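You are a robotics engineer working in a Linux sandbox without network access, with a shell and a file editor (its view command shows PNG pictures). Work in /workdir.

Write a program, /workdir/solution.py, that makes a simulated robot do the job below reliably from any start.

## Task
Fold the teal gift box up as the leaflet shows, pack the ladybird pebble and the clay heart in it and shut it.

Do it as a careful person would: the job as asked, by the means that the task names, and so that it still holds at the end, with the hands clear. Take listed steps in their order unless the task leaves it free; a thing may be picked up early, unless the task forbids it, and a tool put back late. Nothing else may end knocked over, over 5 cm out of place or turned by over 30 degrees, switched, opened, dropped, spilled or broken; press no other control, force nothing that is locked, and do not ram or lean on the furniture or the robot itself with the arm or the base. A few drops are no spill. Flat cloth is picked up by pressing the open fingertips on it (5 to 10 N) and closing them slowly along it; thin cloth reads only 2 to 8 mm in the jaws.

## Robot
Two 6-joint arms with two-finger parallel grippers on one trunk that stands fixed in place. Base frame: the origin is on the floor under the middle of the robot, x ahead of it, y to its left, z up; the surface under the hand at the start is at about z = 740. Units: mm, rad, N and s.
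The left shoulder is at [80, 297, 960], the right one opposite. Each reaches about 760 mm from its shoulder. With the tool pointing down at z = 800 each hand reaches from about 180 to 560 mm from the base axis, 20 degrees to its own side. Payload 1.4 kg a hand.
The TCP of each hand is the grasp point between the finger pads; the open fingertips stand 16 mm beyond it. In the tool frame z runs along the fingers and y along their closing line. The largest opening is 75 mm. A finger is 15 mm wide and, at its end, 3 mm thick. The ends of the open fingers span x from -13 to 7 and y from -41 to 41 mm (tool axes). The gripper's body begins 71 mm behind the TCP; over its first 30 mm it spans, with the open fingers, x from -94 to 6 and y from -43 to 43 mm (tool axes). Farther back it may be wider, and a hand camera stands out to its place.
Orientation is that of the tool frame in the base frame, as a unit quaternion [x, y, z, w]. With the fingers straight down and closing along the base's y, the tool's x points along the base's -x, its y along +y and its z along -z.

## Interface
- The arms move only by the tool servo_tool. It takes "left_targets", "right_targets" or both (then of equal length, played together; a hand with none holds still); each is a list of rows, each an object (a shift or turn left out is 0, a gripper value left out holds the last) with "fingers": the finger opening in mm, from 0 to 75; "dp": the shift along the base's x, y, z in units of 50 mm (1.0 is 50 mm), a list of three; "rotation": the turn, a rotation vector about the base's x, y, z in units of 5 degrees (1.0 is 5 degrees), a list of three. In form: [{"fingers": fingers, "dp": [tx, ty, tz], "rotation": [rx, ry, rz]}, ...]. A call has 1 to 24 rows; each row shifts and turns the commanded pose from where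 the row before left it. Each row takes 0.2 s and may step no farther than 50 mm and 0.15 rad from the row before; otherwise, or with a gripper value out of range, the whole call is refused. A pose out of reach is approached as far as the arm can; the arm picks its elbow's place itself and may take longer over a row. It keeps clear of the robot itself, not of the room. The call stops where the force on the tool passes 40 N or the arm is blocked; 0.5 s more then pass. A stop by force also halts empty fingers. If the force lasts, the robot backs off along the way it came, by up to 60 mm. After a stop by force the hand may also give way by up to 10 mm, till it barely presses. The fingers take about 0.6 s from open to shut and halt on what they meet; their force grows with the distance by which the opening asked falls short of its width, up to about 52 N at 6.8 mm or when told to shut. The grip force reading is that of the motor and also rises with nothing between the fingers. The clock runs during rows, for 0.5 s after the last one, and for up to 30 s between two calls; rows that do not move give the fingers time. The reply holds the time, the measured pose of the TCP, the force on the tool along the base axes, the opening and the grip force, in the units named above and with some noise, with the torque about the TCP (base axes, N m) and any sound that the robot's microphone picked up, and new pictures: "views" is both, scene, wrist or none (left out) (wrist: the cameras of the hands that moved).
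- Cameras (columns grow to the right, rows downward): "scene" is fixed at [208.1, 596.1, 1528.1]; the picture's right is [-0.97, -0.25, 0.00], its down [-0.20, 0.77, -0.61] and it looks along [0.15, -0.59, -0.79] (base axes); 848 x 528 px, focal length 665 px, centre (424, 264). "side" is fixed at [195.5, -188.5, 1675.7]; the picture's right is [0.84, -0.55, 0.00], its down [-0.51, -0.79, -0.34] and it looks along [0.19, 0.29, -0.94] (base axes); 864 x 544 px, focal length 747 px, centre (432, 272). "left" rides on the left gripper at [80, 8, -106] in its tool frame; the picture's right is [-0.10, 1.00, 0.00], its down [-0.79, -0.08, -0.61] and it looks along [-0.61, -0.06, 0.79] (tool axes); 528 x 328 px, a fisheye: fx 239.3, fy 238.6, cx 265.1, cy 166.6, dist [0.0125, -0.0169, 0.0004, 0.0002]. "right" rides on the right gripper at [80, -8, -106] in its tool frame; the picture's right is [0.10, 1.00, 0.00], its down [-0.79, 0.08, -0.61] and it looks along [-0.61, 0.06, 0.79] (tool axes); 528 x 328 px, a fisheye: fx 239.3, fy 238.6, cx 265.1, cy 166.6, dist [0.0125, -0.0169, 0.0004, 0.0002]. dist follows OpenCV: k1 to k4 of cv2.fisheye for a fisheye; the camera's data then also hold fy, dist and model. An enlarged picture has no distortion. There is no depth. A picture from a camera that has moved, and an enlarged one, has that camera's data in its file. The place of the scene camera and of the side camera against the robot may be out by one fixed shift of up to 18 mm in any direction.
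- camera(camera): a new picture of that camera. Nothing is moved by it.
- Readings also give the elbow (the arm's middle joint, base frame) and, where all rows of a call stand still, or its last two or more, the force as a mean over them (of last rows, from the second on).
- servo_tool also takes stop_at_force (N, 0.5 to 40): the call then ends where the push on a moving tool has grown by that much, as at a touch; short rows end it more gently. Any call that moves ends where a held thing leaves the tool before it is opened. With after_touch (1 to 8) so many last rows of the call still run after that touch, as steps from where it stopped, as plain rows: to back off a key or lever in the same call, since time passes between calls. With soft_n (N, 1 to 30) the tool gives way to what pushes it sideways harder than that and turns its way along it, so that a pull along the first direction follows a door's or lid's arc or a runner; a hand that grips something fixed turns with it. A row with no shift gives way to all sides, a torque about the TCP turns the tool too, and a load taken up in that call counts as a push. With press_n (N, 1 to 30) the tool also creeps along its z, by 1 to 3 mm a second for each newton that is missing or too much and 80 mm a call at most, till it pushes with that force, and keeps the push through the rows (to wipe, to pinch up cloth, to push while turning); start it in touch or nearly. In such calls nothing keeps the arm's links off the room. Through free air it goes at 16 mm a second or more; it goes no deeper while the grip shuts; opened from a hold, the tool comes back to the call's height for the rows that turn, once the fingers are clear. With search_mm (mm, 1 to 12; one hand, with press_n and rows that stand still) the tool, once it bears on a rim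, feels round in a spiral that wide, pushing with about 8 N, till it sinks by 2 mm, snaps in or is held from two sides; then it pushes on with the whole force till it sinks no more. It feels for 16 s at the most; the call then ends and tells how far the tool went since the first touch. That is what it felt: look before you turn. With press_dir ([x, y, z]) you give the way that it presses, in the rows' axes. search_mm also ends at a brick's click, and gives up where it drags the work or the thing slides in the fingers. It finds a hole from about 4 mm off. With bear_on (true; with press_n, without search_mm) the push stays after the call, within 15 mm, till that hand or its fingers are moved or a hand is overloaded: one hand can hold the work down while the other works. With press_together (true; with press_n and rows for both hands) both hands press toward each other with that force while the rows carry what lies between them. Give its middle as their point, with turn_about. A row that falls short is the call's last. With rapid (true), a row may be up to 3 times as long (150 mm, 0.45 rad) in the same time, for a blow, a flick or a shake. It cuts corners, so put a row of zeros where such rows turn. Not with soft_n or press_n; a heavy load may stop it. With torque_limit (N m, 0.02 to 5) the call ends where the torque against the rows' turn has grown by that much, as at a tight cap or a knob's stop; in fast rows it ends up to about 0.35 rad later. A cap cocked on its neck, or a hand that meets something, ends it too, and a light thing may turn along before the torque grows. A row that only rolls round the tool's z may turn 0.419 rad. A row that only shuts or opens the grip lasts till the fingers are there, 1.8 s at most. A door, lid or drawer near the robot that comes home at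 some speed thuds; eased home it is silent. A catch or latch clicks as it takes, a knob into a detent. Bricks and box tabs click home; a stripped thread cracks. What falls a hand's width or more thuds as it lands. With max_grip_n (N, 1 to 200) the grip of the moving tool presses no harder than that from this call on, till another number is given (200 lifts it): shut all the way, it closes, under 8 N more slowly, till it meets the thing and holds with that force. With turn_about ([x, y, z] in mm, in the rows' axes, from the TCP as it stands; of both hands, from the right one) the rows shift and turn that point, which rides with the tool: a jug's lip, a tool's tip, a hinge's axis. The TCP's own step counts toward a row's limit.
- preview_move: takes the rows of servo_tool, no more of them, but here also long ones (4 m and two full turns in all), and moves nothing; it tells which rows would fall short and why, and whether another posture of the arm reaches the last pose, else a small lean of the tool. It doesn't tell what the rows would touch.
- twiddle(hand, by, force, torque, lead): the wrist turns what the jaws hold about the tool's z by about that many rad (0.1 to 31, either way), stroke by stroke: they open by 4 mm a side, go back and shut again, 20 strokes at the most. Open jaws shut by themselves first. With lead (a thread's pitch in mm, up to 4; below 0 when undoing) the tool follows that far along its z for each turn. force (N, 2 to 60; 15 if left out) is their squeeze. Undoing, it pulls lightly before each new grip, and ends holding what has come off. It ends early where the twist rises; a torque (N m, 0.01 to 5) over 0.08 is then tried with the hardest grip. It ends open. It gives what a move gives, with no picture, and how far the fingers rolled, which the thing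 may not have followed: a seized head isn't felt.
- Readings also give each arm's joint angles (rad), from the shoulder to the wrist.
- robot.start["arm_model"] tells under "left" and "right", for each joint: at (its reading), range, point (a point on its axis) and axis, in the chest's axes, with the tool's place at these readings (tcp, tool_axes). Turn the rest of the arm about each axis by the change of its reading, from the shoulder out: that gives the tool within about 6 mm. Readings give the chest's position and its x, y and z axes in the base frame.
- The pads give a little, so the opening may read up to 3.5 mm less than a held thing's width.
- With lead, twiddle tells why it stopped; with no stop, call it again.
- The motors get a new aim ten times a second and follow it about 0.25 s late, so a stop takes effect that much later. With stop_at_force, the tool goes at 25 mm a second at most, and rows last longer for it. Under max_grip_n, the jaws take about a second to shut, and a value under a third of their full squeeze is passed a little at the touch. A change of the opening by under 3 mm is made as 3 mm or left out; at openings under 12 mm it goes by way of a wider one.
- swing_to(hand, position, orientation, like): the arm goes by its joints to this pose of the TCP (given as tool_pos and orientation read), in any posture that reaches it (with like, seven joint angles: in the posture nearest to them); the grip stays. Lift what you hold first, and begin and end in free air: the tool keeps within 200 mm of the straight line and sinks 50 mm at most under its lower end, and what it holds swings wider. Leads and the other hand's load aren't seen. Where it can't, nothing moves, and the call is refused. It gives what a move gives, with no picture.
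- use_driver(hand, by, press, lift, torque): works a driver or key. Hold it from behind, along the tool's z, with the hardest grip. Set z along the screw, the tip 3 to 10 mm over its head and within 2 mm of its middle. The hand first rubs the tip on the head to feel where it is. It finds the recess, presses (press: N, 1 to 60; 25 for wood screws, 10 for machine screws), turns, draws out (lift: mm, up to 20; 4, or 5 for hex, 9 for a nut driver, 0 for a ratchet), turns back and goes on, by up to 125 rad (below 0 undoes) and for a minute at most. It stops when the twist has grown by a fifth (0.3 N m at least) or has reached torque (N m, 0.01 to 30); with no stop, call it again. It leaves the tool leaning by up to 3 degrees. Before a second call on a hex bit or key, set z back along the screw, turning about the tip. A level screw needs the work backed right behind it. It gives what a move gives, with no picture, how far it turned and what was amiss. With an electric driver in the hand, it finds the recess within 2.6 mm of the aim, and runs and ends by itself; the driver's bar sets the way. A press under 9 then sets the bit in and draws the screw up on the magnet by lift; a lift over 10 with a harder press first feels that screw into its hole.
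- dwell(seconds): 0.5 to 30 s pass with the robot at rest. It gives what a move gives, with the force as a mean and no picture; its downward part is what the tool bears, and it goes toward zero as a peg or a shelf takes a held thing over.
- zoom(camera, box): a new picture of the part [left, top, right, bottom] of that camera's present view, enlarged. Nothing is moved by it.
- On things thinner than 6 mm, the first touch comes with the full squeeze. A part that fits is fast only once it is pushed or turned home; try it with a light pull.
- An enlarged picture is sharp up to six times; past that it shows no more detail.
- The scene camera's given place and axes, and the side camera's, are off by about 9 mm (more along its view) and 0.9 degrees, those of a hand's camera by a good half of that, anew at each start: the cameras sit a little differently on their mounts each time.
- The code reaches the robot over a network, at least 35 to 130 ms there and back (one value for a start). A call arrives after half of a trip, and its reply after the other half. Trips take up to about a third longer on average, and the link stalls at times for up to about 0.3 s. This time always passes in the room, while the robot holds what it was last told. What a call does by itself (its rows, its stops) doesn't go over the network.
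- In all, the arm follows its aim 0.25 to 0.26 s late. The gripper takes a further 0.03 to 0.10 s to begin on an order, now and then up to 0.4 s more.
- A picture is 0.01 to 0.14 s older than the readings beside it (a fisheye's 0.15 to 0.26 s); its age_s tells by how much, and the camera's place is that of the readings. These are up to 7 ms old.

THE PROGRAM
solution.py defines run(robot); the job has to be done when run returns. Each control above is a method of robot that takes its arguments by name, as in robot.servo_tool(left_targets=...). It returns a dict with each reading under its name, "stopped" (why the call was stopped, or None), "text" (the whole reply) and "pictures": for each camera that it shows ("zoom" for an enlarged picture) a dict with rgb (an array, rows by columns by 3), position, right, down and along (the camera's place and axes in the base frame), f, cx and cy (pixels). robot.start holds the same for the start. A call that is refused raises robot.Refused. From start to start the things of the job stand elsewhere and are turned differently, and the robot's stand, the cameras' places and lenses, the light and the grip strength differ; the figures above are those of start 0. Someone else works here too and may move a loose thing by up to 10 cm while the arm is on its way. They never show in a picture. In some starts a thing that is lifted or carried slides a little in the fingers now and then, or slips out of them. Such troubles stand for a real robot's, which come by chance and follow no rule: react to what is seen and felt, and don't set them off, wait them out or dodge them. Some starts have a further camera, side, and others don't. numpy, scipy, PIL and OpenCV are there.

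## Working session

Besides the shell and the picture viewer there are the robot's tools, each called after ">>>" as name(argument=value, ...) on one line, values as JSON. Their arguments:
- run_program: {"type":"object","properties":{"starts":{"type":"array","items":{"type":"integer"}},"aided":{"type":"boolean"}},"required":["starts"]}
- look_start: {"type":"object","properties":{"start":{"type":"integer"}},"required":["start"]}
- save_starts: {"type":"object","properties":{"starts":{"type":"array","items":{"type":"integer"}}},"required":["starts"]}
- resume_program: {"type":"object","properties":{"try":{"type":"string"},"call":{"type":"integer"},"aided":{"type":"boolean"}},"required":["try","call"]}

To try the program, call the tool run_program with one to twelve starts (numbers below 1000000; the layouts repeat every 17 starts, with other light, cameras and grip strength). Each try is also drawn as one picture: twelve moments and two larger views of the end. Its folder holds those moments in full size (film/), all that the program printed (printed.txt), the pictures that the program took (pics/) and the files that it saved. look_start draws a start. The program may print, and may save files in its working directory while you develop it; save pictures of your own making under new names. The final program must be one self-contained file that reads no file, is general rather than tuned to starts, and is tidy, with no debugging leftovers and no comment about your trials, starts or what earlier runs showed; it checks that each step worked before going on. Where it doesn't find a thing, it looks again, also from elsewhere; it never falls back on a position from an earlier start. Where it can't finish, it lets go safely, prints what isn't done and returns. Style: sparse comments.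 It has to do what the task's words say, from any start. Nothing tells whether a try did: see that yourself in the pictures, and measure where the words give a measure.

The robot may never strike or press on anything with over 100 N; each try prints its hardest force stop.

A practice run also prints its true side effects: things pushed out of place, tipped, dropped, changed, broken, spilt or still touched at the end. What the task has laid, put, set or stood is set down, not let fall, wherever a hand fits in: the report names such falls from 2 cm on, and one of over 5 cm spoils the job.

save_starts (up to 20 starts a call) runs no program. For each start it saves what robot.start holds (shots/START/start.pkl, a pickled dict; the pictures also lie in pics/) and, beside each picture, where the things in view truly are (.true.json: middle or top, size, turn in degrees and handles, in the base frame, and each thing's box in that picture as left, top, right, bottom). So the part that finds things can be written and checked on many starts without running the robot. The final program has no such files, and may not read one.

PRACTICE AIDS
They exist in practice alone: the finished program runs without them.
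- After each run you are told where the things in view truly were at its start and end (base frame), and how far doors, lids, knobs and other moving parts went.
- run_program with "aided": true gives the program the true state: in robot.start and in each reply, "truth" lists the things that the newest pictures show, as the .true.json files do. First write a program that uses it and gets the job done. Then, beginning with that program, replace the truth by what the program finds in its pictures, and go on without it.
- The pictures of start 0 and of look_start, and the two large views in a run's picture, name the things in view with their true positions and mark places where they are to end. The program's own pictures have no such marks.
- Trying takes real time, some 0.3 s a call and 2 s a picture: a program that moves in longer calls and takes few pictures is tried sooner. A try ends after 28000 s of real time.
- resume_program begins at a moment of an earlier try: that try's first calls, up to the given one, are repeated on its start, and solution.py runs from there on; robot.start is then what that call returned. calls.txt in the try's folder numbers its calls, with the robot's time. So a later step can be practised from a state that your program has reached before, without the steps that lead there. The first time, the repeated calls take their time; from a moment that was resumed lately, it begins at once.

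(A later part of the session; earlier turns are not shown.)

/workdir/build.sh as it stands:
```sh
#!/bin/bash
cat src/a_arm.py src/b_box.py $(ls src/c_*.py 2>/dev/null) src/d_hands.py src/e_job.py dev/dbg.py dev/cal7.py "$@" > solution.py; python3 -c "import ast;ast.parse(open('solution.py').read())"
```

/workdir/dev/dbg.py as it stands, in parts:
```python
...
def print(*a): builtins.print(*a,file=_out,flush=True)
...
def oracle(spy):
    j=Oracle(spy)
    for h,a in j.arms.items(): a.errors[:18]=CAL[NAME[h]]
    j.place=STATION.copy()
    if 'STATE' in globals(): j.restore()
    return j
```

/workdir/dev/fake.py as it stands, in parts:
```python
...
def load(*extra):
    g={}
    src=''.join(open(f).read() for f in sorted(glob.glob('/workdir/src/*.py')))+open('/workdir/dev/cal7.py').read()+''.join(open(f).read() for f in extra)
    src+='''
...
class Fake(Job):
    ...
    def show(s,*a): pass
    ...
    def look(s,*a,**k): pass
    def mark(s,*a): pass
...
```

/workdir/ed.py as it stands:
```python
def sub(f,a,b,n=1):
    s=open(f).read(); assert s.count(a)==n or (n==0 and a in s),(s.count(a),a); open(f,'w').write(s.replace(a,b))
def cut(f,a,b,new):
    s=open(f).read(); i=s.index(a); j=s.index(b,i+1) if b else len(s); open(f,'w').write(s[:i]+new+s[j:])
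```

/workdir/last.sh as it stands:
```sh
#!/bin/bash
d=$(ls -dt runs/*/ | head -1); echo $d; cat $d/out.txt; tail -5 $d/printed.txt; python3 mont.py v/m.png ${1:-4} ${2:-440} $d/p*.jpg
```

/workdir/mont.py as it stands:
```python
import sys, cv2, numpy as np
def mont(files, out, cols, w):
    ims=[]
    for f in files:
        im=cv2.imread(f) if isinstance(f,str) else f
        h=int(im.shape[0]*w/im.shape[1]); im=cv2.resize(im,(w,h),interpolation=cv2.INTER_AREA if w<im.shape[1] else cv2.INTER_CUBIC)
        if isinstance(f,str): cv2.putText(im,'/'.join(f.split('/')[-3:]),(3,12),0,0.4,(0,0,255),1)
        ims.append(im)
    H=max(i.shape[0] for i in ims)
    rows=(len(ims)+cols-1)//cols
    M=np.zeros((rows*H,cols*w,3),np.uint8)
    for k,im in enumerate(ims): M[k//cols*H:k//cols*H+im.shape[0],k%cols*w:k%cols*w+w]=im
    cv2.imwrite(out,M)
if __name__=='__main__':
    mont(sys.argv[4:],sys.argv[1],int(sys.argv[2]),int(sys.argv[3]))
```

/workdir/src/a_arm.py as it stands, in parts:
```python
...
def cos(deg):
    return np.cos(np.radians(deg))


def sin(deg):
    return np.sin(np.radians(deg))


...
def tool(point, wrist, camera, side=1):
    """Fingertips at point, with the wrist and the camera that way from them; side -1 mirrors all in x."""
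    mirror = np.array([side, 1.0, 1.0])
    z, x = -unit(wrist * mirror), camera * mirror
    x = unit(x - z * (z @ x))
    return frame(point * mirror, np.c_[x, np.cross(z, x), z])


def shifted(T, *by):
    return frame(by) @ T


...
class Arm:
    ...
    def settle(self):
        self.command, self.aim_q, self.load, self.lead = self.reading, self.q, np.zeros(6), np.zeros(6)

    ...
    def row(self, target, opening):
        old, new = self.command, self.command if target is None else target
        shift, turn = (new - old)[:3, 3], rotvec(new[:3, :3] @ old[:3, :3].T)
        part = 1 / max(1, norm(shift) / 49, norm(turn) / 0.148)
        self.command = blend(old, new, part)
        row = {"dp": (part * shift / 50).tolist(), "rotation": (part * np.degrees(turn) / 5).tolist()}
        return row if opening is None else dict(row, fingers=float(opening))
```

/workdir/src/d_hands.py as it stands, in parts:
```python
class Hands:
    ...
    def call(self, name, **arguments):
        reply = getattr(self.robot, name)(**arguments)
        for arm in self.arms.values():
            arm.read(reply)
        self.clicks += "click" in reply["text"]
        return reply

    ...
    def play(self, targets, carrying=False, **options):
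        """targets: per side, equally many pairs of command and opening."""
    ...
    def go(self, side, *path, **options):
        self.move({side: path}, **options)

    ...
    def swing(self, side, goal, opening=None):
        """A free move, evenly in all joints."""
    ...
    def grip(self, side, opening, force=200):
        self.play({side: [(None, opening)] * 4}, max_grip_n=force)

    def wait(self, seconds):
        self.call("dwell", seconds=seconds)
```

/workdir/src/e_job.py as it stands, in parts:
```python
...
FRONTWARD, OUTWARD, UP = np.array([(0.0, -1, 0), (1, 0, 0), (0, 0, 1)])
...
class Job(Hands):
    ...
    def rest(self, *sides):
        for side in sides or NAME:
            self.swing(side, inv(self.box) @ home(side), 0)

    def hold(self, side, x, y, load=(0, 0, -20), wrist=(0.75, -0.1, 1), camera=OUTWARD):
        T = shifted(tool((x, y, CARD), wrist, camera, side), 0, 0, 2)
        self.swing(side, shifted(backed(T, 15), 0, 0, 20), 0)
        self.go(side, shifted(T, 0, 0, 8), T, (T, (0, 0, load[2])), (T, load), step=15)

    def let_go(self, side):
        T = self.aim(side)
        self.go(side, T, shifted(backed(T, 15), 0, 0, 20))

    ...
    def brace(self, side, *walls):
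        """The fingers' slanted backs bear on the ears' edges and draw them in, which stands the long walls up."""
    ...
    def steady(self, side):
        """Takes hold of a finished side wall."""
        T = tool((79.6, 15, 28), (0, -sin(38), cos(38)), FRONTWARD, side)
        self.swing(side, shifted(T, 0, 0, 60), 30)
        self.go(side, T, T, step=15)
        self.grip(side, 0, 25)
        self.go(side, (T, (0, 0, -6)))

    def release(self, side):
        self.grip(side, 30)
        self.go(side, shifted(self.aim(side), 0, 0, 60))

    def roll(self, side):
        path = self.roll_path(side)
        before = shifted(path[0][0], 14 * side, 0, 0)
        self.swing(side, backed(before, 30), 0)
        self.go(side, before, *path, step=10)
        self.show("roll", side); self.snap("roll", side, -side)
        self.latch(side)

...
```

```bash
cd /workdir && ./last.sh 5 380 | cut -c1-230
```

```text
runs/073_start7/
208 79.6 40 16 0 R p [78.2 31.8 16.4] err [-1.4 -0.2  0.4] F [ 0.5 -0.2  2.3] o 40.0 g 0.1 q [ 41.  33. 128. -23. 119.  25.]
209 79.6 40 12 0 R p [78.1 31.5 11.9] err [-1.5 -0.5 -0.1] F [ 0.4 -1.7  2.1] o 40.0 g 0.1 q [ 41.  33. 128. -24. 119.  25.]
210 79.6 40 10 5 R p [78.4 30.2  9. ] err [-1.2 -1.8 -1. ] F [ 0.3 -0.2  5.4] o 40.0 g 0.1 q [ 41.  34. 128. -24. 119.  25.]
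211 79.6 40 10 15 R p [78.4 30.7  6. ] err [-1.2 -1.3 -4. ] F [ 0.5  2.3 13.1] o 40.0 g 0.1 q [ 41.  35. 128. -24. 119.  26.]
212 79.6 40 10 22 R p [82.7 28.6  0.5] err [ 3.1 -3.4 -9.5] F [ 0.3  1.5 16.6] o 40.0 g 0.0 q [ 41.  35. 128. -24. 120.  26.]
213 79.6 40 10 28 R p [84.2 28.7 -1.5] err [  4.6  -3.3 -11.5] F [ 0.1  2.3 20.6] o 40.0 g 0.1 q [ 41.  36. 128. -25. 120.  26.]
214 t=374 p [400.0, -3.0, 741.0] -89.0 0 front=74 back=60 feL=100 beL=100 iL=20 feR=91 beR=95 iR=20
216 88 40 16 0 R p [90.2 29.1 14. ] err [ 2.2 -2.9 -2. ] F [ 0.2 -2.2  1.3] o 40.0 g 0.1 q [ 40.  32. 130. -23. 119.  24.]
217 88 40 12 0 R p [89.9 29.5 10.5] err [ 1.9 -2.5 -1.5] F [-0.  -1.7  2. ] o 40.0 g 0.0 q [ 40.  33. 130. -24. 119.  24.]
218 88 40 10 5 R p [89.4 28.   6.2] err [ 1.4 -4.  -3.8] F [-0.3 -1.2  5. ] o 40.0 g 0.1 q [ 40.  33. 129. -24. 118.  24.]
219 88 40 10 15 R p [89.7 28.7  3.5] err [ 1.7 -3.3 -6.5] F [ 0.5  0.8 12.3] o 40.0 g 0.0 q [ 40.  34. 130. -26. 119.  24.]
220 88 40 10 22 R p [91.2 29.1  1. ] err [ 3.2 -2.9 -9. ] F [ 0.4 -0.5 16.2] o 40.0 g 0.1 q [ 39.  35. 130. -27. 119.  24.]
221 88 40 10 28 R p [91.3 28.3 -1.6] err [  3.3  -3.7 -11.6] F [ 0.2 -0.2 21.1] o 40.0 g 0.1 q [ 40.  35. 130. -27. 119.  25.]
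222 t=384 p [400.0, -3.0, 742.0] -90.0 0 front=74 back=60 feL=100 beL=100 iL=20 feR=79 beR=95 iR=20
224 71 40 16 0 R p [69.7 34.  18. ] err [-1.3  2.   2. ] F [ 1.7 -1.2  1.8] o 40.0 g 0.1 q [ 42.  33. 126. -21. 120.  26.]
225 71 40 12 0 R p [69.  34.9 14.9] err [-2.   2.9  2.9] F [1.  0.8 2.5] o 40.0 g 0.0 q [ 42.  34. 126. -22. 120.  26.]
226 71 40 10 5 R p [71.  29.1  6.4] err [ 0.  -2.9 -3.6] F [-0.  -0.2  4.6] o 40.0 g 0.1 q [ 42.  35. 126. -22. 120.  26.]
227 71 40 10 15 R p [71.9 29.5  3.6] err [ 0.8 -2.5 -6.4] F [-0.3  0.8 11.1] o 40.0 g 0.2 q [ 42.  36. 126. -23. 121.  27.]
228 71 40 10 22 R p [72.9 29.1  1.4] err [ 1.9 -2.9 -8.6] F [ 0.6  0.4 17.4] o 40.0 g 0.1 q [ 42.  36. 126. -23. 121.  27.]
229 71 40 10 28 R p [74.  27.9 -1.4] err [  3.   -4.1 -11.4] F [-0.4  0.3 21.9] o 40.0 g 0.0 q [ 42.  36. 127. -24. 121.  27.]
230 t=394 p [400.0, -3.0, 741.0] -90.0 0 front=75 back=60 feL=100 beL=100 iL=20 feR=79 beR=95 iR=20
232 79.6 14 16 0 R p [79.4 31.2 16.4] err [-0.2 -0.8  0.4] F [-0.  -0.6  2. ] o 14.1 g 0.0 q [ 41.  32. 128. -23. 119.  25.]
233 79.6 14 12 0 R p [79.8 30.7 11.1] err [ 0.1 -1.3 -0.9] F [-0.8 -1.4  1.5] o 14.1 g 0.0 q [ 41.  33. 128. -23. 119.  25.]
234 79.6 14 10 5 R p [81.2 28.   6.2] err [ 1.6 -4.  -3.8] F [ 0.7 -1.2  6. ] o 14.1 g 0.1 q [ 41.  34. 128. -24. 119.  25.]
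235 79.6 14 10 15 R p [81.1 28.6  3.3] err [ 1.5 -3.4 -6.7] F [ 0.5 -0.6 13.1] o 14.1 g 0.1 q [ 41.  35. 128. -24. 119.  25.]
236 79.6 14 10 22 R p [83.4 27.7  0.2] err [ 3.8 -4.3 -9.8] F [-0.6  0.1 17.2] o 14.1 g 0.0 q [ 41.  35. 129. -25. 120.  25.]
237 79.6 14 10 28 R p [83.9 28.4 -1.7] err [  4.3  -3.6 -11.7] F [ 0.4 -0.8 20.8] o 14.1 g 0.1 q [ 41.  36. 128. -26. 120.  25.]
238 t=405 p [400.0, -3.0, 742.0] -90.0 0 front=75 back=60 feL=100 beL=100 iL=20 feR=82 beR=95 iR=20
240 79.6 10 16 0 R p [81.  29.4 14.3] err [ 1.4 -2.6 -1.7] F [ 0.9 -2.   2. ] o 9.9 g 0.2 q [ 41.  33. 128. -23. 119.  25.]
241 79.6 10 12 0 R p [81.1 29.5 10.1] err [ 1.5 -2.5 -1.9] F [ 0.9 -2.8  2.3] o 9.9 g 0.1 q [ 41.  33. 128. -23. 119.  25.]
242 79.6 10 10 5 R p [82.4 30.3  7.4] err [ 2.8 -1.7 -2.6] F [0.3 0.3 6.1] o 9.9 g 0.2 q [ 40.  34. 128. -24. 119.  25.]
243 79.6 10 10 15 R p [84.1 31.   3.5] err [ 4.5 -1.  -6.5] F [-0.2  0.5 11. ] o 9.9 g 0.1 q [ 40.  35. 128. -25. 120.  25.]
244 79.6 10 10 22 R p [85.6 29.8  1. ] err [ 6.  -2.2 -9. ] F [ 0.5 -0.6 19.2] o 9.9 g 0.1 q [ 40.  35. 128. -25. 120.  25.]
245 79.6 10 10 28 R p [87.1 28.8 -1.6] err [  7.5  -3.2 -11.6] F [ 0.   0.  21.7] o 9.9 g 0.2 q [ 41.  36. 129. -26. 120.  25.]
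246 t=415 p [398.0, -4.0, 742.0] -90.0 0 front=75 back=61 feL=100 beL=100 iL=20 feR=79 beR=93 iR=20
```

```bash
cd /workdir && cat > dev/x2.py <<'E'
def main(spy):
    j=oracle(spy)
    j.brace(-1,'front','back'); j.look()
    j.roll(1); j.rest(1); j.look(); j.let_go(-1); j.rest(); j.look(); j.mark('rollR')
    if not j.clicks: return
    j.steady(1); j.look()
    j.trace=6; j.roll(-1); j.trace=0; j.rest(-1); j.release(1); j.rest(); j.look(); j.mark('rollL')
E
./build.sh runs/069_start7/mark_ears4.txt dev/x2.py
```

```text
(no output)
```

>>> resume_program(try="069_start7", call=205, aided=true)

```text
start 7: the program ran to its end; ended at 414 s after 43 calls; force stops 0; side effects: none; picture: runs/074_start7/film.png
truly, at the start (base frame, mm): teal gift box middle [364.0, -8.0, 741.0], turned -98.0 degrees; ladybird pebble middle [286.0, 249.0, 751.0], turned -126.0 degrees; teal gift box inside top [368.0, -8.0, 743.0], turned -98.0 degrees; clay heart middle [290.0, -398.0, 748.0], turned -104.0 degrees; teal gift box right inner wall middle [340.0, -187.0, 741.0], turned to -0.0 degrees (shut 90.0, open 0.0); teal gift box right wall top middle [345.0, -154.0, 741.0], turned to -0.0 degrees (shut 90.0, open 0.0); teal gift box right outer wall middle [349.0, -121.0, 741.0], turned to -0.0 degrees (shut 90.0, open 0.0); teal gift box right back ear middle [428.0, -118.0, 741.0], turned to 0.0 degrees (shut 90.0, open 0.0); teal gift box right lid wing middle [507.0, -122.0, 741.0], turned to 0.0 degrees (shut 90.0, open 0.0); teal gift box right front ear middle [273.0, -98.0, 741.0], turned to -0.0 degrees (shut 90.0, open 0.0); teal gift box left front ear middle [300.0, 103.0, 741.0], turned to -0.0 degrees (shut 90.0, open 0.0);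 teal gift box front wall middle [286.0, 3.0, 741.0], turned to 0.0 degrees (shut 90.0, open 0.0); teal gift box back wall middle [443.0, -18.0, 741.0], turned to -0.0 degrees (shut 90.0, open 0.0); teal gift box left outer wall middle [379.0, 105.0, 741.0], turned to -0.0 degrees (shut 90.0, open 0.0); teal gift box left wall top middle [384.0, 139.0, 741.0], turned to -0.0 degrees (shut 90.0, open 0.0); teal gift box lid middle [520.0, -28.0, 741.0], turned to -0.0 degrees (shut 90.0, open 0.0)
truly, at the end (base frame, mm): teal gift box middle [410.0, 2.0, 741.0], turned -91.0 degrees; ladybird pebble middle [286.0, 249.0, 751.0], turned -126.0 degrees; teal gift box inside top [414.0, 2.0, 743.0], turned -91.0 degrees; clay heart middle [290.0, -398.0, 748.0], turned -104.0 degrees; teal gift box left inner wall middle [414.0, 181.0, 753.0], turned to 19.6 degrees (shut 90.0, open 0.0); teal gift box right wall top middle [407.0, -119.0, 793.0], turned to 39.7 degrees (shut 90.0, open 0.0); teal gift box left wall top middle [414.0, 150.0, 742.0], turned to 0.7 degrees (shut 90.0, open 0.0); teal gift box right inner wall middle [408.0, -91.0, 805.0], turned to 72.2 degrees (shut 90.0, open 0.0); teal gift box right lid wing middle [480.0, -94.0, 847.0], turned to 1.3 degrees (shut 90.0, open 0.0); teal gift box left lid wing middle [485.0, 94.0, 847.0], turned to 0.0 degrees (shut 90.0, open 0.0); teal gift box left front ear middle [376.0, 86.0, 775.0], turned to 82.3 degrees (shut 90.0, open 0.0); teal gift box right outer wall middle [407.0, -100.0, 766.0], turned to 51.5 degrees (shut 90.0, open 0.0); teal gift box left outer wall middle [413.0, 116.0, 742.0], turned to 0.8 degrees (shut 90.0, open 0.0); teal gift box right front ear middle [372.0, -77.0,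 775.0], turned to 89.4 degrees (shut 90.0, open 0.0); teal gift box left back ear middle [447.0, 78.0, 774.0], turned to 99.1 degrees (shut 90.0, open 0.0); teal gift box right back ear middle [442.0, -80.0, 774.0], turned to 87.9 degrees (shut 90.0, open 0.0)
truly, parts that move: teal gift box right inner wall turns from 90 (shut) to 0 (open) degrees: -0 at the start, -0 to 134.7 on the way, 72.2 at the end; teal gift box right wall top turns from 90 (shut) to 0 (open) degrees: -0 at the start, -0 to 68 on the way, 39.7 at the end; teal gift box right outer wall turns from 90 (shut) to 0 (open) degrees: -0 at the start, -0 to 90.4 on the way, 51.5 at the end; teal gift box right back ear turns from 90 (shut) to 0 (open) degrees: 0 at the start, 0 to 95.3 on the way, 87.9 at the end; teal gift box right lid wing turns from 90 (shut) to 0 (open) degrees: 0 at the start, 0 to 1.3 on the way, 1.3 at the end; teal gift box right front ear turns from 90 (shut) to 0 (open) degrees: -0 at the start, -0 to 94.1 on the way, 89.4 at the end; teal gift box left front ear turns from 90 (shut) to 0 (open) degrees: -0 at the start, -0 to 107.2 on the way, 82.3 at the end; teal gift box front wall turns from 90 (shut) to 0 (open) degrees: 0 at the start, 0 to 91.9 on the way, 75 at the end
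```

```bash
cd /workdir && ./last.sh 5 380 | cut -c1-200
```

```text
runs/074_start7/
212 t=370 look [406.0, -2.0, 741.0] -89.0 0 front=84 back=87 feL=104 beL=105 iL=20 feR=94 beR=95
215 roll R p [72.6 33.5 24.5] err [-1.4  1.5  6.5] F [ 3.8 -5.3  5. ] o 26.2 g 2.3 q [ 41.  32. 126. -19. 119.  26.]
217 t=383 roll [407.0, -2.0, 741.0] -89.0 0 front=84 back=87 feL=106 beL=108 feR=90 beR=90 oR=90 tR=21 iR=135
218 pinch R p [76.3 35.5 24.5] err [-2.7  3.5  6.5] F [ 3.3 -2.9  3.3] o 20.3 g 0.9 q [ 42.  33. 122. -14. 123.  25.]
219 t=385 pinch [407.0, -1.0, 741.0] -89.0 0 front=84 back=87 feL=107 beL=110 feR=90 beR=90 oR=90 tR=42 iR=126
  >> 220 stopped in row 3 (right hand): the held thing left the tool; the commanded pose is now the measured one
221 pinch R p [76.9 38.1 24.8] err [-5.1  6.2  6.7] F [-1.2  0.5  1.7] o 12.2 g 3.2 q [ 42.  33. 124. -17. 123.  24.]
222 t=388 pinch [412.0, 2.0, 742.0] -91.0 1 front=85 back=87 feL=96 beL=100 feR=90 beR=90 oR=90 tR=56 iR=121
  >> 223 stopped in row 2 (right hand): the held thing left the tool; the commanded pose is now the measured one
224 latch R p [77.9 33.8 14.6] err [-4.1  1.8  1.6] F [0.4 0.5 9.3] o 11.8 g 0.7 q [ 42.  34. 124. -18. 122.  24.]
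225 t=391 latch [411.0, 3.0, 741.0] -91.0 0 front=86 back=87 feL=91 beL=100 feR=90 beR=90 oR=90 tR=60 iR=119
226 latch R p [78.  32.  11.8] err [-4.  -0.  -1.2] F [ 0.5 -1.7 18.2] o 11.8 g 0.4 q [ 42.  35. 124. -17. 122.  24.]
227 t=392 latch [411.0, 3.0, 741.0] -91.0 0 front=91 back=79 feL=87 beL=100 feR=90 beR=90 oR=90 tR=64 iR=116
228 latch R p [78.6 30.7 10.6] err [-3.4 -1.3 -2.4] F [ 0.6 -1.5 21.7] o 11.8 g 0.2 q [ 42.  35. 124. -17. 122.  24.]
229 t=394 latch [411.0, 3.0, 741.0] -91.0 0 front=91 back=79 feL=87 beL=100 feR=90 beR=90 oR=90 tR=65 iR=115
230 latch R p [80.4 28.5  7.5] err [-1.6 -3.5 -5.5] F [ 0.1 -0.3 25.8] o 11.8 g 0.8 q [ 42.  35. 124. -17. 122.  24.]
231 t=395 latch [411.0, 3.0, 741.0] -91.0 0 front=91 back=79 feL=86 beL=100 feR=90 beR=90 oR=90 tR=66 iR=113
232 latch R p [81.5 26.5  3.1] err [-0.5 -5.5 -9.9] F [-0.2 -0.3 27. ] o 11.8 g 1.8 q [ 42.  36. 124. -16. 122.  25.]
233 t=396 latch [411.0, 3.0, 741.0] -91.0 0 front=91 back=79 feL=86 beL=100 feR=90 beR=90 oR=90 tR=67 iR=113
234 latch R p [81.  25.4  2.2] err [ -1.   -6.6 -10.8] F [-0.8  1.2 29.7] o 12.0 g 1.6 q [ 42.  36. 124. -16. 122.  25.]
235 t=397 latch [411.0, 3.0, 741.0] -91.0 0 front=91 back=79 feL=86 beL=100 feR=90 beR=90 oR=90 tR=68 iR=112
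241 t=406 look [410.0, 2.0, 743.0] -91.0 1 front=92 back=79 feL=84 beL=98 iL=20 feR=89 beR=88
248 t=414 look [410.0, 2.0, 741.0] -91.0 0 feL=82 beL=99 iL=20 feR=89 beR=88 oR=52 tR=40 iR=72
MARK rollR 248
```

```bash
cd /workdir && cat > lg.py <<'E'
import pickle,sys,numpy as np
np.set_printoptions(precision=1,suppress=True,linewidth=200)
L=pickle.load(open(f'runs/{sys.argv[1]}/log.pkl','rb'))
for e in L:
    r=e['r']
    if int(sys.argv[2])<=e['n']<=int(sys.argv[3]) and 'left_tool_pos' in r:
        print(e['n'],r['time'],*[f"| {np.array(r[h+'_tool_pos'])} F{np.array(r[h+'_wrist_force'])} o{r[h+'_opening']} g{r[h+'_gripper_force']}" for h in ('left','right')],'STOP' if r['stopped'] else '')
E
python3 lg.py 074_start7 205 236;  python3 lg.py 068_start7 285 304
```

```text
206 364.6 | [408.6  69.1 839.5] F[-0.1  0.9  2.3] o75.0 g0.0 | [ 380.9 -245.8  898.7] F[ 0.8 -0.2 -1.4] o0.0 g36.4 
207 368.6 | [405.5  69.  800.2] F[-2.5 -0.6 23.2] o22.7 g0.1 | [ 380.9 -245.8  898.7] F[ 1.3  0.4 -0.9] o0.0 g36.8 
208 369.6 | [405.5  69.  800.2] F[-2.  -0.1 23.3] o22.9 g0.1 | [ 380.9 -245.8  898.7] F[ 0.9  1.4 -1.7] o0.0 g36.7 
213 373.4 | [405.5  68.9 800.1] F[-2.3 -0.3 23.3] o22.9 g0.1 | [ 389.9 -239.8  779.2] F[-0.1  0.   1.3] o0.0 g37.0 
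214 378.8 | [405.6  68.6 800. ] F[-1.9 -1.4 22.2] o22.9 g0.1 | [ 415.6 -115.8  856.6] F[-2.7 -1.9  1.3] o36.8 g0.0 
215 382.9 | [405.1  67.8 799.5] F[ 0.7 -0.4 22.6] o22.9 g0.1 | [426.2 -65.4 784.6] F[-5.3 -3.8  5. ] o26.2 g2.3 
218 384.8 | [405.6  67.9 799.3] F[-0.6  0.5 22.8] o23.0 g0.0 | [428.1 -67.7 784.7] F[-2.9 -3.3  3.3] o20.3 g0.9 
220 386.8 | [407.4  61.5 812.9] F[0.9 0.1 2.6] o24.2 g0.1 | [432.5 -68.5 785.5] F[0.7 2.5 1.2] o12.5 g1.3 STOP
221 388.2 | [407.7  65.5 807.6] F[ 1.4 -0.9 16. ] o24.2 g0.0 | [430.4 -68.7 784.9] F[0.5 1.2 1.7] o12.2 g3.2 
223 389.5 | [407.9  61.2 817. ] F[0.7 0.3 0.7] o24.2 g0.1 | [432.6 -67.3 783.4] F[0.4 0.7 0.3] o11.8 g1.4 STOP
224 390.9 | [408.   66.6 807.3] F[ 2.  -2.2 14.9] o24.0 g0.0 | [426.4 -69.7 774.8] F[ 0.5 -0.4  9.3] o11.8 g0.7 
226 392.3 | [413.1  68.5 804.4] F[ 2.7 -2.5 13.3] o23.8 g0.0 | [424.7 -69.7 772. ] F[-1.7 -0.5 18.2] o11.8 g0.4 
228 393.5 | [413.2  68.5 804.4] F[ 1.4 -2.2 13.9] o24.0 g0.0 | [423.6 -70.3 770.8] F[-1.5 -0.6 21.7] o11.8 g0.2 
230 394.7 | [413.2  68.5 804.4] F[ 1.8 -2.3 15.3] o24.0 g0.1 | [421.6 -72.1 767.7] F[-0.3 -0.1 25.8] o11.8 g0.8 
232 395.9 | [413.2  68.5 804.4] F[ 2.1 -1.5 14.5] o24.0 g0.0 | [419.7 -73.  763.3] F[-0.3  0.2 27. ] o11.8 g1.8 
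234 397.1 | [413.2  68.6 804.3] F[ 0.7 -1.3 13.4] o24.0 g0.0 | [418.7 -72.5 762.4] F[ 1.2  0.8 29.7] o12.0 g1.6 
236 400.5 | [412.7  69.3 804.3] F[ 1.6 -1.3 13.5] o23.5 g0.0 | [420.5 -72.1 835.8] F[ 1.6  1.1 -1.8] o25.9 g0.3 
285 445.3 | [412.1  68.3 803.5] F[-1.2 -0.6 16. ] o24.0 g0.1 | [392.  -67.3 775.1] F[0.7 3.2 0.6] o24.2 g0.4 
286 446.9 | [412.1  68.3 803.5] F[-0.6 -0.1 16.9] o24.0 g0.1 | [412.5 -60.1 776.3] F[-0.8  0.4  3.3] o28.3 g0.1 
288 448.6 | [412.2  68.3 803.4] F[-1.3  0.1 16.4] o24.0 g0.2 | [413.7 -65.6 776.4] F[-1.5  0.8  1.1] o16.5 g1.8 
290 449.8 | [412.2  68.3 803.4] F[-1.  -0.8 16.1] o24.0 g0.1 | [413.9 -69.1 776.1] F[-0.3  1.9 -0.3] o8.3 g47.4 
292 451.6 | [412.3  68.3 803.4] F[-0.5 -0.7 16.7] o24.0 g0.0 | [414.5 -68.6 776.1] F[-0.2  2.6  0.4] o9.9 g6.1 
294 452.9 | [412.4  64.4 811.9] F[0.5 0.2 0.8] o25.0 g0.1 | [414.9 -68.1 776.4] F[-0.5  0.5  0.8] o9.3 g3.1 STOP
295 454.0 | [413.   68.4 805. ] F[ 0.3 -1.3 14.2] o24.6 g0.0 | [413.5 -68.3 773.4] F[-2.3  0.3 12.8] o9.1 g2.0 
297 455.4 | [414.   68.8 804.5] F[-0.5 -0.8 12.8] o24.5 g0.1 | [412.  -67.7 771.1] F[-4.9  0.3 20. ] o9.1 g2.5 
299 456.6 | [414.   68.9 804.4] F[ 0.1 -1.8 14.6] o24.3 g0.0 | [410.6 -68.6 769.2] F[-3.9  1.4 24.8] o9.1 g2.1 
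301 457.8 | [414.   68.9 804.4] F[ 0.1 -1.6 12.4] o24.3 g0.0 | [407.7 -70.5 764.5] F[-2.9  2.  26.4] o9.1 g2.9 
303 459.0 | [414.   68.9 804.2] F[ 0.2 -2.8 12.8] o23.8 g0.0 | [406.3 -70.7 760.5] F[-2.8  2.  27.9] o9.3 g3.0 
```

```bash
cd /workdir && cat > dev/x2.py <<'E'
def main(spy):
    j=oracle(spy)
    def pose(z): return tool((79.6,0,z),(0,-sin(30),cos(30)),FRONTWARD,1)
    j.hold(-1,45,-5,(0,0,-12),(.3,-.3,1))
    j.swing(1,pose(90),30)
    def grab(o):
        j.go(1,(pose(90),(0,0,0),30),pose(90),pose(90),pose(56),pose(56)); j.grip(1,o); j.show('held',1,-1)
    def raw(tag,rows,**kw):
        r=j.call('servo_tool',right_targets=rows,**kw); print(tag,r['stopped']); j.show(tag,1,-1)
        if r['stopped']:
            c=j.arms[-1].command; j.arms[-1].command=j.arms[-1].reading; j.arms[1].settle()
            if 'bear' not in tag: j.play({-1:[(c,None)]*4})
        else: j.arms[1].settle()
    up=dict(dp=[0,0,.1])
    grab(8); raw('plain',[up]*8)
    grab(8); raw('plus .3',[dict(up,fingers=8.3)]*8)
    grab(8); raw('ramp',[dict(up,fingers=8+.05*(k+1)) for k in range(8)])
    grab(8); raw('one row',[dict(dp=[0,0,.8])]); raw('next',[up]*2)
    grab(8); raw('soft',[up]*8,soft_n=30)
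    r=j.call('servo_tool',left_targets=[{}]*4,press_n=12,press_dir=[0,0,-1],bear_on=True); j.show('bear',-1)
    grab(8); raw('bear',[up]*8); j.wait(2); j.show('after',-1)
E
./build.sh runs/068_start7/mark_rollR.txt dev/x2.py
```

```text
(no output)
```

>>> resume_program(try="068_start7", call=317, aided=true)

```text
start 7: the program ran to its end; ended at 493 s after 8 calls; force stops 1, the hardest at 51 N; side effects: none; picture: runs/075_start7/film.png
truly, at the start (base frame, mm): teal gift box middle [364.0, -8.0, 741.0], turned -98.0 degrees; ladybird pebble middle [286.0, 249.0, 751.0], turned -126.0 degrees; teal gift box inside top [368.0, -8.0, 743.0], turned -98.0 degrees; clay heart middle [290.0, -398.0, 748.0], turned -104.0 degrees; teal gift box right inner wall middle [340.0, -187.0, 741.0], turned to -0.0 degrees (shut 90.0, open 0.0); teal gift box right wall top middle [345.0, -154.0, 741.0], turned to -0.0 degrees (shut 90.0, open 0.0); teal gift box right outer wall middle [349.0, -121.0, 741.0], turned to -0.0 degrees (shut 90.0, open 0.0); teal gift box right back ear middle [428.0, -118.0, 741.0], turned to 0.0 degrees (shut 90.0, open 0.0); teal gift box right lid wing middle [507.0, -122.0, 741.0], turned to 0.0 degrees (shut 90.0, open 0.0); teal gift box right front ear middle [273.0, -98.0, 741.0], turned to -0.0 degrees (shut 90.0, open 0.0); teal gift box left front ear middle [300.0, 103.0, 741.0], turned to -0.0 degrees (shut 90.0, open 0.0); teal gift box front wall middle [286.0, 3.0, 741.0], turned to 0.0 degrees (shut 90.0, open 0.0); teal gift box back wall middle [443.0, -18.0, 741.0], turned to -0.0 degrees (shut 90.0, open 0.0); teal gift box left outer wall middle [379.0, 105.0, 741.0], turned to -0.0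 degrees (shut 90.0, open 0.0); teal gift box left wall top middle [384.0, 139.0, 741.0], turned to -0.0 degrees (shut 90.0, open 0.0); teal gift box lid middle [520.0, -28.0, 741.0], turned to -0.0 degrees (shut 90.0, open 0.0)
truly, at the end (base frame, mm): teal gift box middle [408.0, 6.0, 741.0], turned -93.0 degrees; ladybird pebble middle [286.0, 249.0, 751.0], turned -126.0 degrees; teal gift box inside top [412.0, 5.0, 743.0], turned -93.0 degrees; clay heart middle [290.0, -398.0, 748.0], turned -104.0 degrees; teal gift box right wall top middle [404.0, -75.0, 803.0], turned to 83.7 degrees (shut 90.0, open 0.0); teal gift box left front ear middle [383.0, 85.0, 771.0], turned to 95.3 degrees (shut 90.0, open 0.0); teal gift box left back ear middle [440.0, 82.0, 771.0], turned to 94.0 degrees (shut 90.0, open 0.0); teal gift box right inner wall middle [404.0, -71.0, 774.0], turned to 95.5 degrees (shut 90.0, open 0.0); teal gift box right outer wall middle [404.0, -78.0, 772.0], turned to 89.6 degrees (shut 90.0, open 0.0); teal gift box right front ear middle [375.0, -73.0, 771.0], turned to 89.4 degrees (shut 90.0, open 0.0); teal gift box left outer wall middle [413.0, 119.0, 742.0], turned to 0.4 degrees (shut 90.0, open 0.0); teal gift box right lid wing middle [454.0, -91.0, 850.0], turned to 1.3 degrees (shut 90.0, open 0.0); teal gift box front wall middle [358.0, 8.0, 772.0], turned to 87.7 degrees (shut 90.0, open 0.0); teal gift box back wall middle [457.0, 3.0, 772.0], turned to 88.8 degrees (shut 90.0, open 0.0); teal gift box left wall top middle [415.0, 153.0, 742.0], turned to 0.6 degrees (shut 90.0, open 0.0); teal gift box lid middle [460.0, 3.0, 850.0], turned to -0.5 degrees (shut 90.0, open 0.0)
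truly, parts that move: teal gift box right inner wall turns from 90 (shut) to 0 (open) degrees: -0 at the start, -0 to 95.5 on the way, 95.5 at the end; teal gift box right wall top turns from 90 (shut) to 0 (open) degrees: -0 at the start, -0 to 89.7 on the way, 83.7 at the end; teal gift box right outer wall turns from 90 (shut) to 0 (open) degrees: -0 at the start, -0 to 89.7 on the way, 89.6 at the end; teal gift box right back ear turns from 90 (shut) to 0 (open) degrees: 0 at the start, 0 to 0 on the way, 0 at the end; teal gift box right lid wing turns from 90 (shut) to 0 (open) degrees: 0 at the start, 0 to 1.3 on the way, 1.3 at the end; teal gift box right front ear turns from 90 (shut) to 0 (open) degrees: -0 at the start, -0 to 89.4 on the way, 89.4 at the end; teal gift box left front ear turns from 90 (shut) to 0 (open) degrees: -0 at the start, -0 to 95.3 on the way, 95.3 at the end; teal gift box front wall turns from 90 (shut) to 0 (open) degrees: 0 at the start, 0 to 88 on the way, 87.7 at the end
```

```bash
cd /workdir && ./last.sh 5 380 2>/dev/null| cut -c1-140
```

```text
runs/075_start7/
323 held R p [79.8 -2.2 53.2] err [ 0.2 -2.2 -2.8] F [-0.4 -0.3  1.5] o 9.9 g 9.7 q [ 41.  26. 115.  14. 111.  35.]
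323 held L p [-51.4  -6.7   2.5] err [-6.4 -1.7 -2.5] F [-2.6 -2.4 19.3] o 0.0 g 40.9 q [ 38.  35. 117.   5.  84. -55.]
plain None
324 plain R p [77.2 -7.6 70. ] err [-2.4 -7.6 14. ] F [-2.7  3.2 -9.8] o 9.8 g 10.2 q [ 41.  25. 112.  19. 110.  35.]
324 plain L p [-50.3  -7.    4.7] err [-5.3 -2.  -0.3] F [-3.  -4.8 22. ] o 0.0 g 40.6 q [ 38.  35. 117.   5.  84. -55.]
  >> 325 stops so far: 1, the hardest at 51 N
  >> 325 stopped in row 2 (left hand): the force on the tool passed its limit at 51 N (the readings are from after the stop); the commanded 
TROUBLE a move was cut short (stopped in row 2 (left hand): the force on the tool passed its limit at 51 N (the readings are from after the 
```

```bash
cd /workdir && cat > dev/x2.py <<'E'
def main(spy):
    j=oracle(spy); R=j.arms[1]
    def pose(z): return tool((79.6,0,z),(0,-sin(30),cos(30)),FRONTWARD,1)
    j.hold(-1,35,-5,(0,0,-12),(.3,-.3,1))
    j.swing(1,pose(90),30)
    def grab():
        j.go(1,(pose(90),(0,0,0),30),pose(90),pose(90),pose(61),pose(61)); j.grip(1,9.3); j.show('held',1,-1)
    def raw(tag,os,by=48,**kw):
        c=R.command; rows=[R.row(shifted(c,0,0,by*(k+1)/len(os)),o) for k,o in enumerate(os)]
        r=j.call('servo_tool',right_targets=rows,**kw); print(tag,r['stopped']); j.show(tag,1,-1)
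        if r['stopped']:
            c=j.arms[-1].command; j.arms[-1].command=j.arms[-1].reading; R.settle()
            if 'bear' not in tag: j.play({-1:[(c,None)]*4})
    grab(); raw('plain',[None]*8)
    grab(); raw('plus .3',[9.6]*8)
    grab(); raw('ramp',[9.3+.05*(k+1) for k in range(8)])
    grab(); raw('one row',[None]); raw('next',[None]*2,4)
    r=j.call('servo_tool',left_targets=[{}]*4,press_n=12,press_dir=[0,0,-1],bear_on=True); j.show('bear',-1)
    grab(); raw('bear',[None]*8); j.wait(2); j.show('after',-1)
E
./build.sh runs/068_start7/mark_rollR.txt dev/x2.py
```

```text
(no output)
```

>>> resume_program(try="068_start7", call=317, aided=true)

```text
start 7: the program ran to its end; ended at 518 s after 22 calls; force stops 0; side effects: gift box is still touched; picture: runs/076_start7/film.png
truly, at the start (base frame, mm): teal gift box middle [364.0, -8.0, 741.0], turned -98.0 degrees; ladybird pebble middle [286.0, 249.0, 751.0], turned -126.0 degrees; teal gift box inside top [368.0, -8.0, 743.0], turned -98.0 degrees; clay heart middle [290.0, -398.0, 748.0], turned -104.0 degrees; teal gift box right inner wall middle [340.0, -187.0, 741.0], turned to -0.0 degrees (shut 90.0, open 0.0); teal gift box right wall top middle [345.0, -154.0, 741.0], turned to -0.0 degrees (shut 90.0, open 0.0); teal gift box right outer wall middle [349.0, -121.0, 741.0], turned to -0.0 degrees (shut 90.0, open 0.0); teal gift box right back ear middle [428.0, -118.0, 741.0], turned to 0.0 degrees (shut 90.0, open 0.0); teal gift box right lid wing middle [507.0, -122.0, 741.0], turned to 0.0 degrees (shut 90.0, open 0.0); teal gift box right front ear middle [273.0, -98.0, 741.0], turned to -0.0 degrees (shut 90.0, open 0.0); teal gift box left front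 ear middle [300.0, 103.0, 741.0], turned to -0.0 degrees (shut 90.0, open 0.0); teal gift box front wall middle [286.0, 3.0, 741.0], turned to 0.0 degrees (shut 90.0, open 0.0); teal gift box back wall middle [443.0, -18.0, 741.0], turned to -0.0 degrees (shut 90.0, open 0.0); teal gift box left outer wall middle [379.0, 105.0, 741.0], turned to -0.0 degrees (shut 90.0, open 0.0); teal gift box left wall top middle [384.0, 139.0, 741.0], turned to -0.0 degrees (shut 90.0, open 0.0); teal gift box lid middle [520.0, -28.0, 741.0], turned to -0.0 degrees (shut 90.0, open 0.0)
truly, at the end (base frame, mm): teal gift box middle [410.0, 5.0, 741.0], turned -93.0 degrees; ladybird pebble middle [286.0, 249.0, 751.0], turned -126.0 degrees; teal gift box inside top [414.0, 5.0, 743.0], turned -93.0 degrees; clay heart middle [290.0, -398.0, 748.0], turned -104.0 degrees; teal gift box left front ear middle [385.0, 84.0, 771.0], turned to 95.3 degrees (shut 90.0, open 0.0); teal gift box right wall top middle [406.0, -75.0, 803.0], turned to 88.9 degrees (shut 90.0, open 0.0); teal gift box left back ear middle [442.0, 82.0, 771.0], turned to 94.0 degrees (shut 90.0, open 0.0); teal gift box front wall middle [360.0, 8.0, 772.0], turned to 88.1 degrees (shut 90.0, open 0.0); teal gift box right lid wing middle [457.0, -92.0, 850.0], turned to 1.3 degrees (shut 90.0, open 0.0); teal gift box left outer wall middle [416.0, 119.0, 742.0], turned to 0.1 degrees (shut 90.0, open 0.0); teal gift box back wall middle [460.0, 3.0, 772.0], turned to 88.4 degrees (shut 90.0, open 0.0); teal gift box right inner wall middle [406.0, -71.0, 773.0], turned to 90.5 degrees (shut 90.0, open 0.0); teal gift box right outer wall middle [406.0, -78.0, 772.0], turned to 89.5 degrees (shut 90.0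, open 0.0); teal gift box right front ear middle [377.0, -74.0, 771.0], turned to 89.4 degrees (shut 90.0, open 0.0); teal gift box lid middle [463.0, 2.0, 850.0], turned to -0.9 degrees (shut 90.0, open 0.0); teal gift box left wall top middle [417.0, 153.0, 742.0], turned to 0.6 degrees (shut 90.0, open 0.0)
truly, parts that move: teal gift box right inner wall turns from 90 (shut) to 0 (open) degrees: -0 at the start, -0 to 90.5 on the way, 90.5 at the end; teal gift box right wall top turns from 90 (shut) to 0 (open) degrees: -0 at the start, -0 to 89.7 on the way, 88.9 at the end; teal gift box right outer wall turns from 90 (shut) to 0 (open) degrees: -0 at the start, -0 to 90.4 on the way, 89.5 at the end; teal gift box right back ear turns from 90 (shut) to 0 (open) degrees: 0 at the start, 0 to 0 on the way, 0 at the end; teal gift box right lid wing turns from 90 (shut) to 0 (open) degrees: 0 at the start, 0 to 1.3 on the way, 1.3 at the end; teal gift box right front ear turns from 90 (shut) to 0 (open) degrees: -0 at the start, -0 to 89.4 on the way, 89.4 at the end; teal gift box left front ear turns from 90 (shut) to 0 (open) degrees: -0 at the start, -0 to 95.3 on the way, 95.3 at the end; teal gift box front wall turns from 90 (shut) to 0 (open) degrees: 0 at the start, 0 to 88.1 on the way, 88.1 at the end
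```

```bash
cd /workdir && ./last.sh 5 380 2>/dev/null| cut -c1-140
```

```text
runs/076_start7/
323 held R p [81.6 -3.2 58.5] err [ 2.  -3.2 -2.5] F [ 0.8 -0.7  1.8] o 9.9 g 0.2 q [ 41.  26. 114.  15. 111.  35.]
323 held L p [-39.2  -6.4   2.5] err [-4.2 -1.4 -2.5] F [-2.2 -2.9 19. ] o 0.0 g 40.7 q [ 39.  36. 115.   6.  83. -54.]
plain None
324 plain R p [83.4 -6.9 95.3] err [ 3.8 -6.9 34.3] F [ 0.5  0.8 -2.2] o 9.9 g 0.1 q [ 41.  21. 110.  25. 111.  35.]
324 plain L p [-39.2  -6.4   2.5] err [-4.2 -1.4 -2.5] F [-2.5 -4.2 19.3] o 0.0 g 41.0 q [ 39.  36. 115.   6.  83. -54.]
326 held R p [81.3 -2.3 58.7] err [ 1.7 -2.3 -2.3] F [-0.5 -0.2  1.3] o 10.1 g 0.4 q [ 41.  26. 114.  16. 112.  35.]
326 held L p [-39.2  -6.3   2.4] err [-4.2 -1.3 -2.6] F [-2.6 -3.7 19.4] o 0.0 g 40.9 q [ 39.  36. 115.   6.  83. -54.]
plus .3 None
327 plus .3 R p [83.4 -6.4 95.5] err [ 3.8 -6.4 34.5] F [-0.9  2.1 -2.5] o 9.9 g 0.1 q [ 40.  21. 110.  25. 111.  35.]
327 plus .3 L p [-39.2  -6.3   2.5] err [-4.2 -1.3 -2.5] F [-1.8 -4.  18.2] o 0.0 g 41.0 q [ 39.  36. 115.   6.  83. -54.]
329 held R p [81.1 -2.1 58.7] err [ 1.5 -2.1 -2.3] F [ 2.1 -2.1  1.2] o 10.1 g 0.4 q [ 40.  26. 114.  15. 111.  35.]
329 held L p [-39.1  -6.3   2.5] err [-4.1 -1.3 -2.5] F [-3.  -3.1 17.7] o 0.0 g 41.0 q [ 39.  36. 115.   6.  83. -54.]
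ramp None
330 ramp R p [82.9 -6.8 95.5] err [ 3.3 -6.8 34.5] F [ 0.4  0.6 -2.1] o 9.9 g 0.1 q [ 40.  21. 110.  25. 111.  35.]
330 ramp L p [-39.1  -6.3   2.5] err [-4.1 -1.3 -2.5] F [-2.9 -2.4 18.9] o 0.0 g 40.5 q [ 39.  36. 115.   6.  83. -54.]
332 held R p [80.8 -2.1 59. ] err [ 1.2 -2.1 -2. ] F [ 1.5 -0.5  2.4] o 10.1 g 0.2 q [ 40.  26. 114.  16. 111.  35.]
332 held L p [-39.1  -6.3   2.5] err [-4.1 -1.3 -2.5] F [-1.7 -2.8 20.2] o 0.0 g 41.0 q [ 39.  36. 115.   6.  83. -54.]
one row None
333 one row R p [82.3 -5.7 97.1] err [ 2.7 -5.7 36.1] F [ 0.7  1.1 -3.2] o 9.9 g 0.1 q [ 40.  21. 110.  25. 111.  35.]
333 one row L p [-39.   -6.3   2.5] err [-4.  -1.3 -2.5] F [-2.3 -3.6 18.6] o 0.0 g 40.7 q [ 39.  36. 115.   6.  83. -54.]
next None
334 next R p [82.9 -6.1 99.8] err [ 3.3 -6.1 38.8] F [ 0.4  1.4 -0.1] o 9.9 g 0.0 q [ 40.  21. 109.  26. 111.  35.]
334 next L p [-39.   -6.3   2.5] err [-4.  -1.3 -2.5] F [-0.9 -3.3 19. ] o 0.0 g 40.8 q [ 39.  36. 115.   6.  83. -54.]
335 bear L p [-39.2  -6.5   2.8] err [-4.2 -1.5 -2.2] F [-0.9 -0.1 14.4] o 0.0 g 40.5 q [ 39.  36. 114.   6.  84. -54.]
337 held R p [81.2 -1.9 58.6] err [ 1.6 -1.9 -2.4] F [ 0.8 -0.9  2.6] o 10.1 g 0.1 q [ 40.  26. 114.  15. 111.  35.]
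337 held L p [-39.1  -6.4   2.8] err [-4.1 -1.4 -2.2] F [-1.1 -0.6 15.7] o 0.0 g 40.8 q [ 39.  36. 114.   6.  84. -54.]
bear None
338 bear R p [83.2 -6.3 95.9] err [ 3.6 -6.3 34.9] F [ 0.   1.1 -2.2] o 9.9 g 0.0 q [ 40.  21. 110.  25. 111.  35.]
338 bear L p [-39.1  -6.4   2.8] err [-4.1 -1.4 -2.2] F [-1.1 -0.5 14. ] o 0.0 g 41.1 q [ 39.  36. 114.   6.  84. -54.]
339 after L p [-39.1  -6.4   2.8] err [-4.1 -1.4 -2.2] F [-0.9 -0.5 15.6] o 0.0 g 40.6 q [ 39.  36. 114.   6.  84. -54.]
```

```bash
cd /workdir && python3 - <<'E'
from ed import *
f='dev/x2.py'
sub(f,"pose(61),pose(61)); j.grip(1,9.3); j.show('held',1,-1)","pose(62),pose(62)); j.grip(1,8.5); j.show('held',1)")
sub(f,"by=48","by=80")
sub(f,"raw('one row',[None]); raw('next',[None]*2,4)","raw('one row',[None],45); raw('one row',[None],45); raw('next',[None]*2,4)")
E
./build.sh runs/068_start7/mark_rollR.txt dev/x2.py
```

```text
(no output)
```

>>> resume_program(try="068_start7", call=317, aided=true)

```text
start 7: the program ran to its end; ended at 522 s after 25 calls; force stops 1, the hardest at 62 N; side effects: gift box is still touched; gift box flap is still touched; picture: runs/077_start7/film.png
truly, at the start (base frame, mm): teal gift box middle [364.0, -8.0, 741.0], turned -98.0 degrees; ladybird pebble middle [286.0, 249.0, 751.0], turned -126.0 degrees; teal gift box inside top [368.0, -8.0, 743.0], turned -98.0 degrees; clay heart middle [290.0, -398.0, 748.0], turned -104.0 degrees; teal gift box right inner wall middle [340.0, -187.0, 741.0], turned to -0.0 degrees (shut 90.0, open 0.0); teal gift box right wall top middle [345.0, -154.0, 741.0], turned to -0.0 degrees (shut 90.0, open 0.0); teal gift box right outer wall middle [349.0, -121.0, 741.0], turned to -0.0 degrees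 (shut 90.0, open 0.0); teal gift box right back ear middle [428.0, -118.0, 741.0], turned to 0.0 degrees (shut 90.0, open 0.0); teal gift box right lid wing middle [507.0, -122.0, 741.0], turned to 0.0 degrees (shut 90.0, open 0.0); teal gift box right front ear middle [273.0, -98.0, 741.0], turned to -0.0 degrees (shut 90.0, open 0.0); teal gift box left front ear middle [300.0, 103.0, 741.0], turned to -0.0 degrees (shut 90.0, open 0.0); teal gift box front wall middle [286.0, 3.0, 741.0], turned to 0.0 degrees (shut 90.0, open 0.0); teal gift box back wall middle [443.0, -18.0, 741.0], turned to -0.0 degrees (shut 90.0, open 0.0); teal gift box left outer wall middle [379.0, 105.0, 741.0], turned to -0.0 degrees (shut 90.0, open 0.0); teal gift box left wall top middle [384.0, 139.0, 741.0], turned to -0.0 degrees (shut 90.0, open 0.0); teal gift box lid middle [520.0, -28.0, 741.0], turned to -0.0 degrees (shut 90.0, open 0.0)
truly, at the end (base frame, mm): teal gift box middle [397.0, 1.0, 741.0], turned -98.0 degrees; ladybird pebble middle [286.0, 249.0, 751.0], turned -126.0 degrees; teal gift box inside top [401.0, 1.0, 743.0], turned -98.0 degrees; clay heart middle [290.0, -398.0, 748.0], turned -104.0 degrees; teal gift box left front ear middle [380.0, 83.0, 771.0], turned to 95.3 degrees (shut 90.0, open 0.0); teal gift box right lid wing middle [438.0, -100.0, 850.0], turned to 1.3 degrees (shut 90.0, open 0.0); teal gift box right wall top middle [385.0, -78.0, 804.0], turned to 72.2 degrees (shut 90.0, open 0.0); teal gift box left back ear middle [437.0, 75.0, 771.0], turned to 94.0 degrees (shut 90.0, open 0.0); teal gift box front wall middle [347.0, 9.0, 772.0], turned to 88.1 degrees (shut 90.0, open 0.0); teal gift box left outer wall middle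 [413.0, 114.0, 742.0], turned to 0.9 degrees (shut 90.0, open 0.0); teal gift box back wall middle [447.0, -6.0, 772.0], turned to 87.8 degrees (shut 90.0, open 0.0); teal gift box right inner wall middle [386.0, -74.0, 775.0], turned to 106.8 degrees (shut 90.0, open 0.0); teal gift box right outer wall middle [385.0, -81.0, 772.0], turned to 89.8 degrees (shut 90.0, open 0.0); teal gift box lid middle [452.0, -7.0, 850.0], turned to -2.9 degrees (shut 90.0, open 0.0); teal gift box right front ear middle [357.0, -74.0, 771.0], turned to 89.4 degrees (shut 90.0, open 0.0); teal gift box left wall top middle [418.0, 148.0, 742.0], turned to 0.6 degrees (shut 90.0, open 0.0)
truly, parts that move: teal gift box right inner wall turns from 90 (shut) to 0 (open) degrees: -0 at the start, -0 to 106.8 on the way, 106.8 at the end; teal gift box right wall top turns from 90 (shut) to 0 (open) degrees: -0 at the start, -0 to 89.8 on the way, 72.2 at the end; teal gift box right outer wall turns from 90 (shut) to 0 (open) degrees: -0 at the start, -0 to 90.1 on the way, 89.8 at the end; teal gift box right back ear turns from 90 (shut) to 0 (open) degrees: 0 at the start, 0 to 0 on the way, 0 at the end; teal gift box right lid wing turns from 90 (shut) to 0 (open) degrees: 0 at the start, 0 to 1.3 on the way, 1.3 at the end; teal gift box right front ear turns from 90 (shut) to 0 (open) degrees: -0 at the start, -0 to 89.4 on the way, 89.4 at the end; teal gift box left front ear turns from 90 (shut) to 0 (open) degrees: -0 at the start, -0 to 95.3 on the way, 95.3 at the end; teal gift box front wall turns from 90 (shut) to 0 (open) degrees: 0 at the start, 0 to 88.1 on the way, 88.1 at the end
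```

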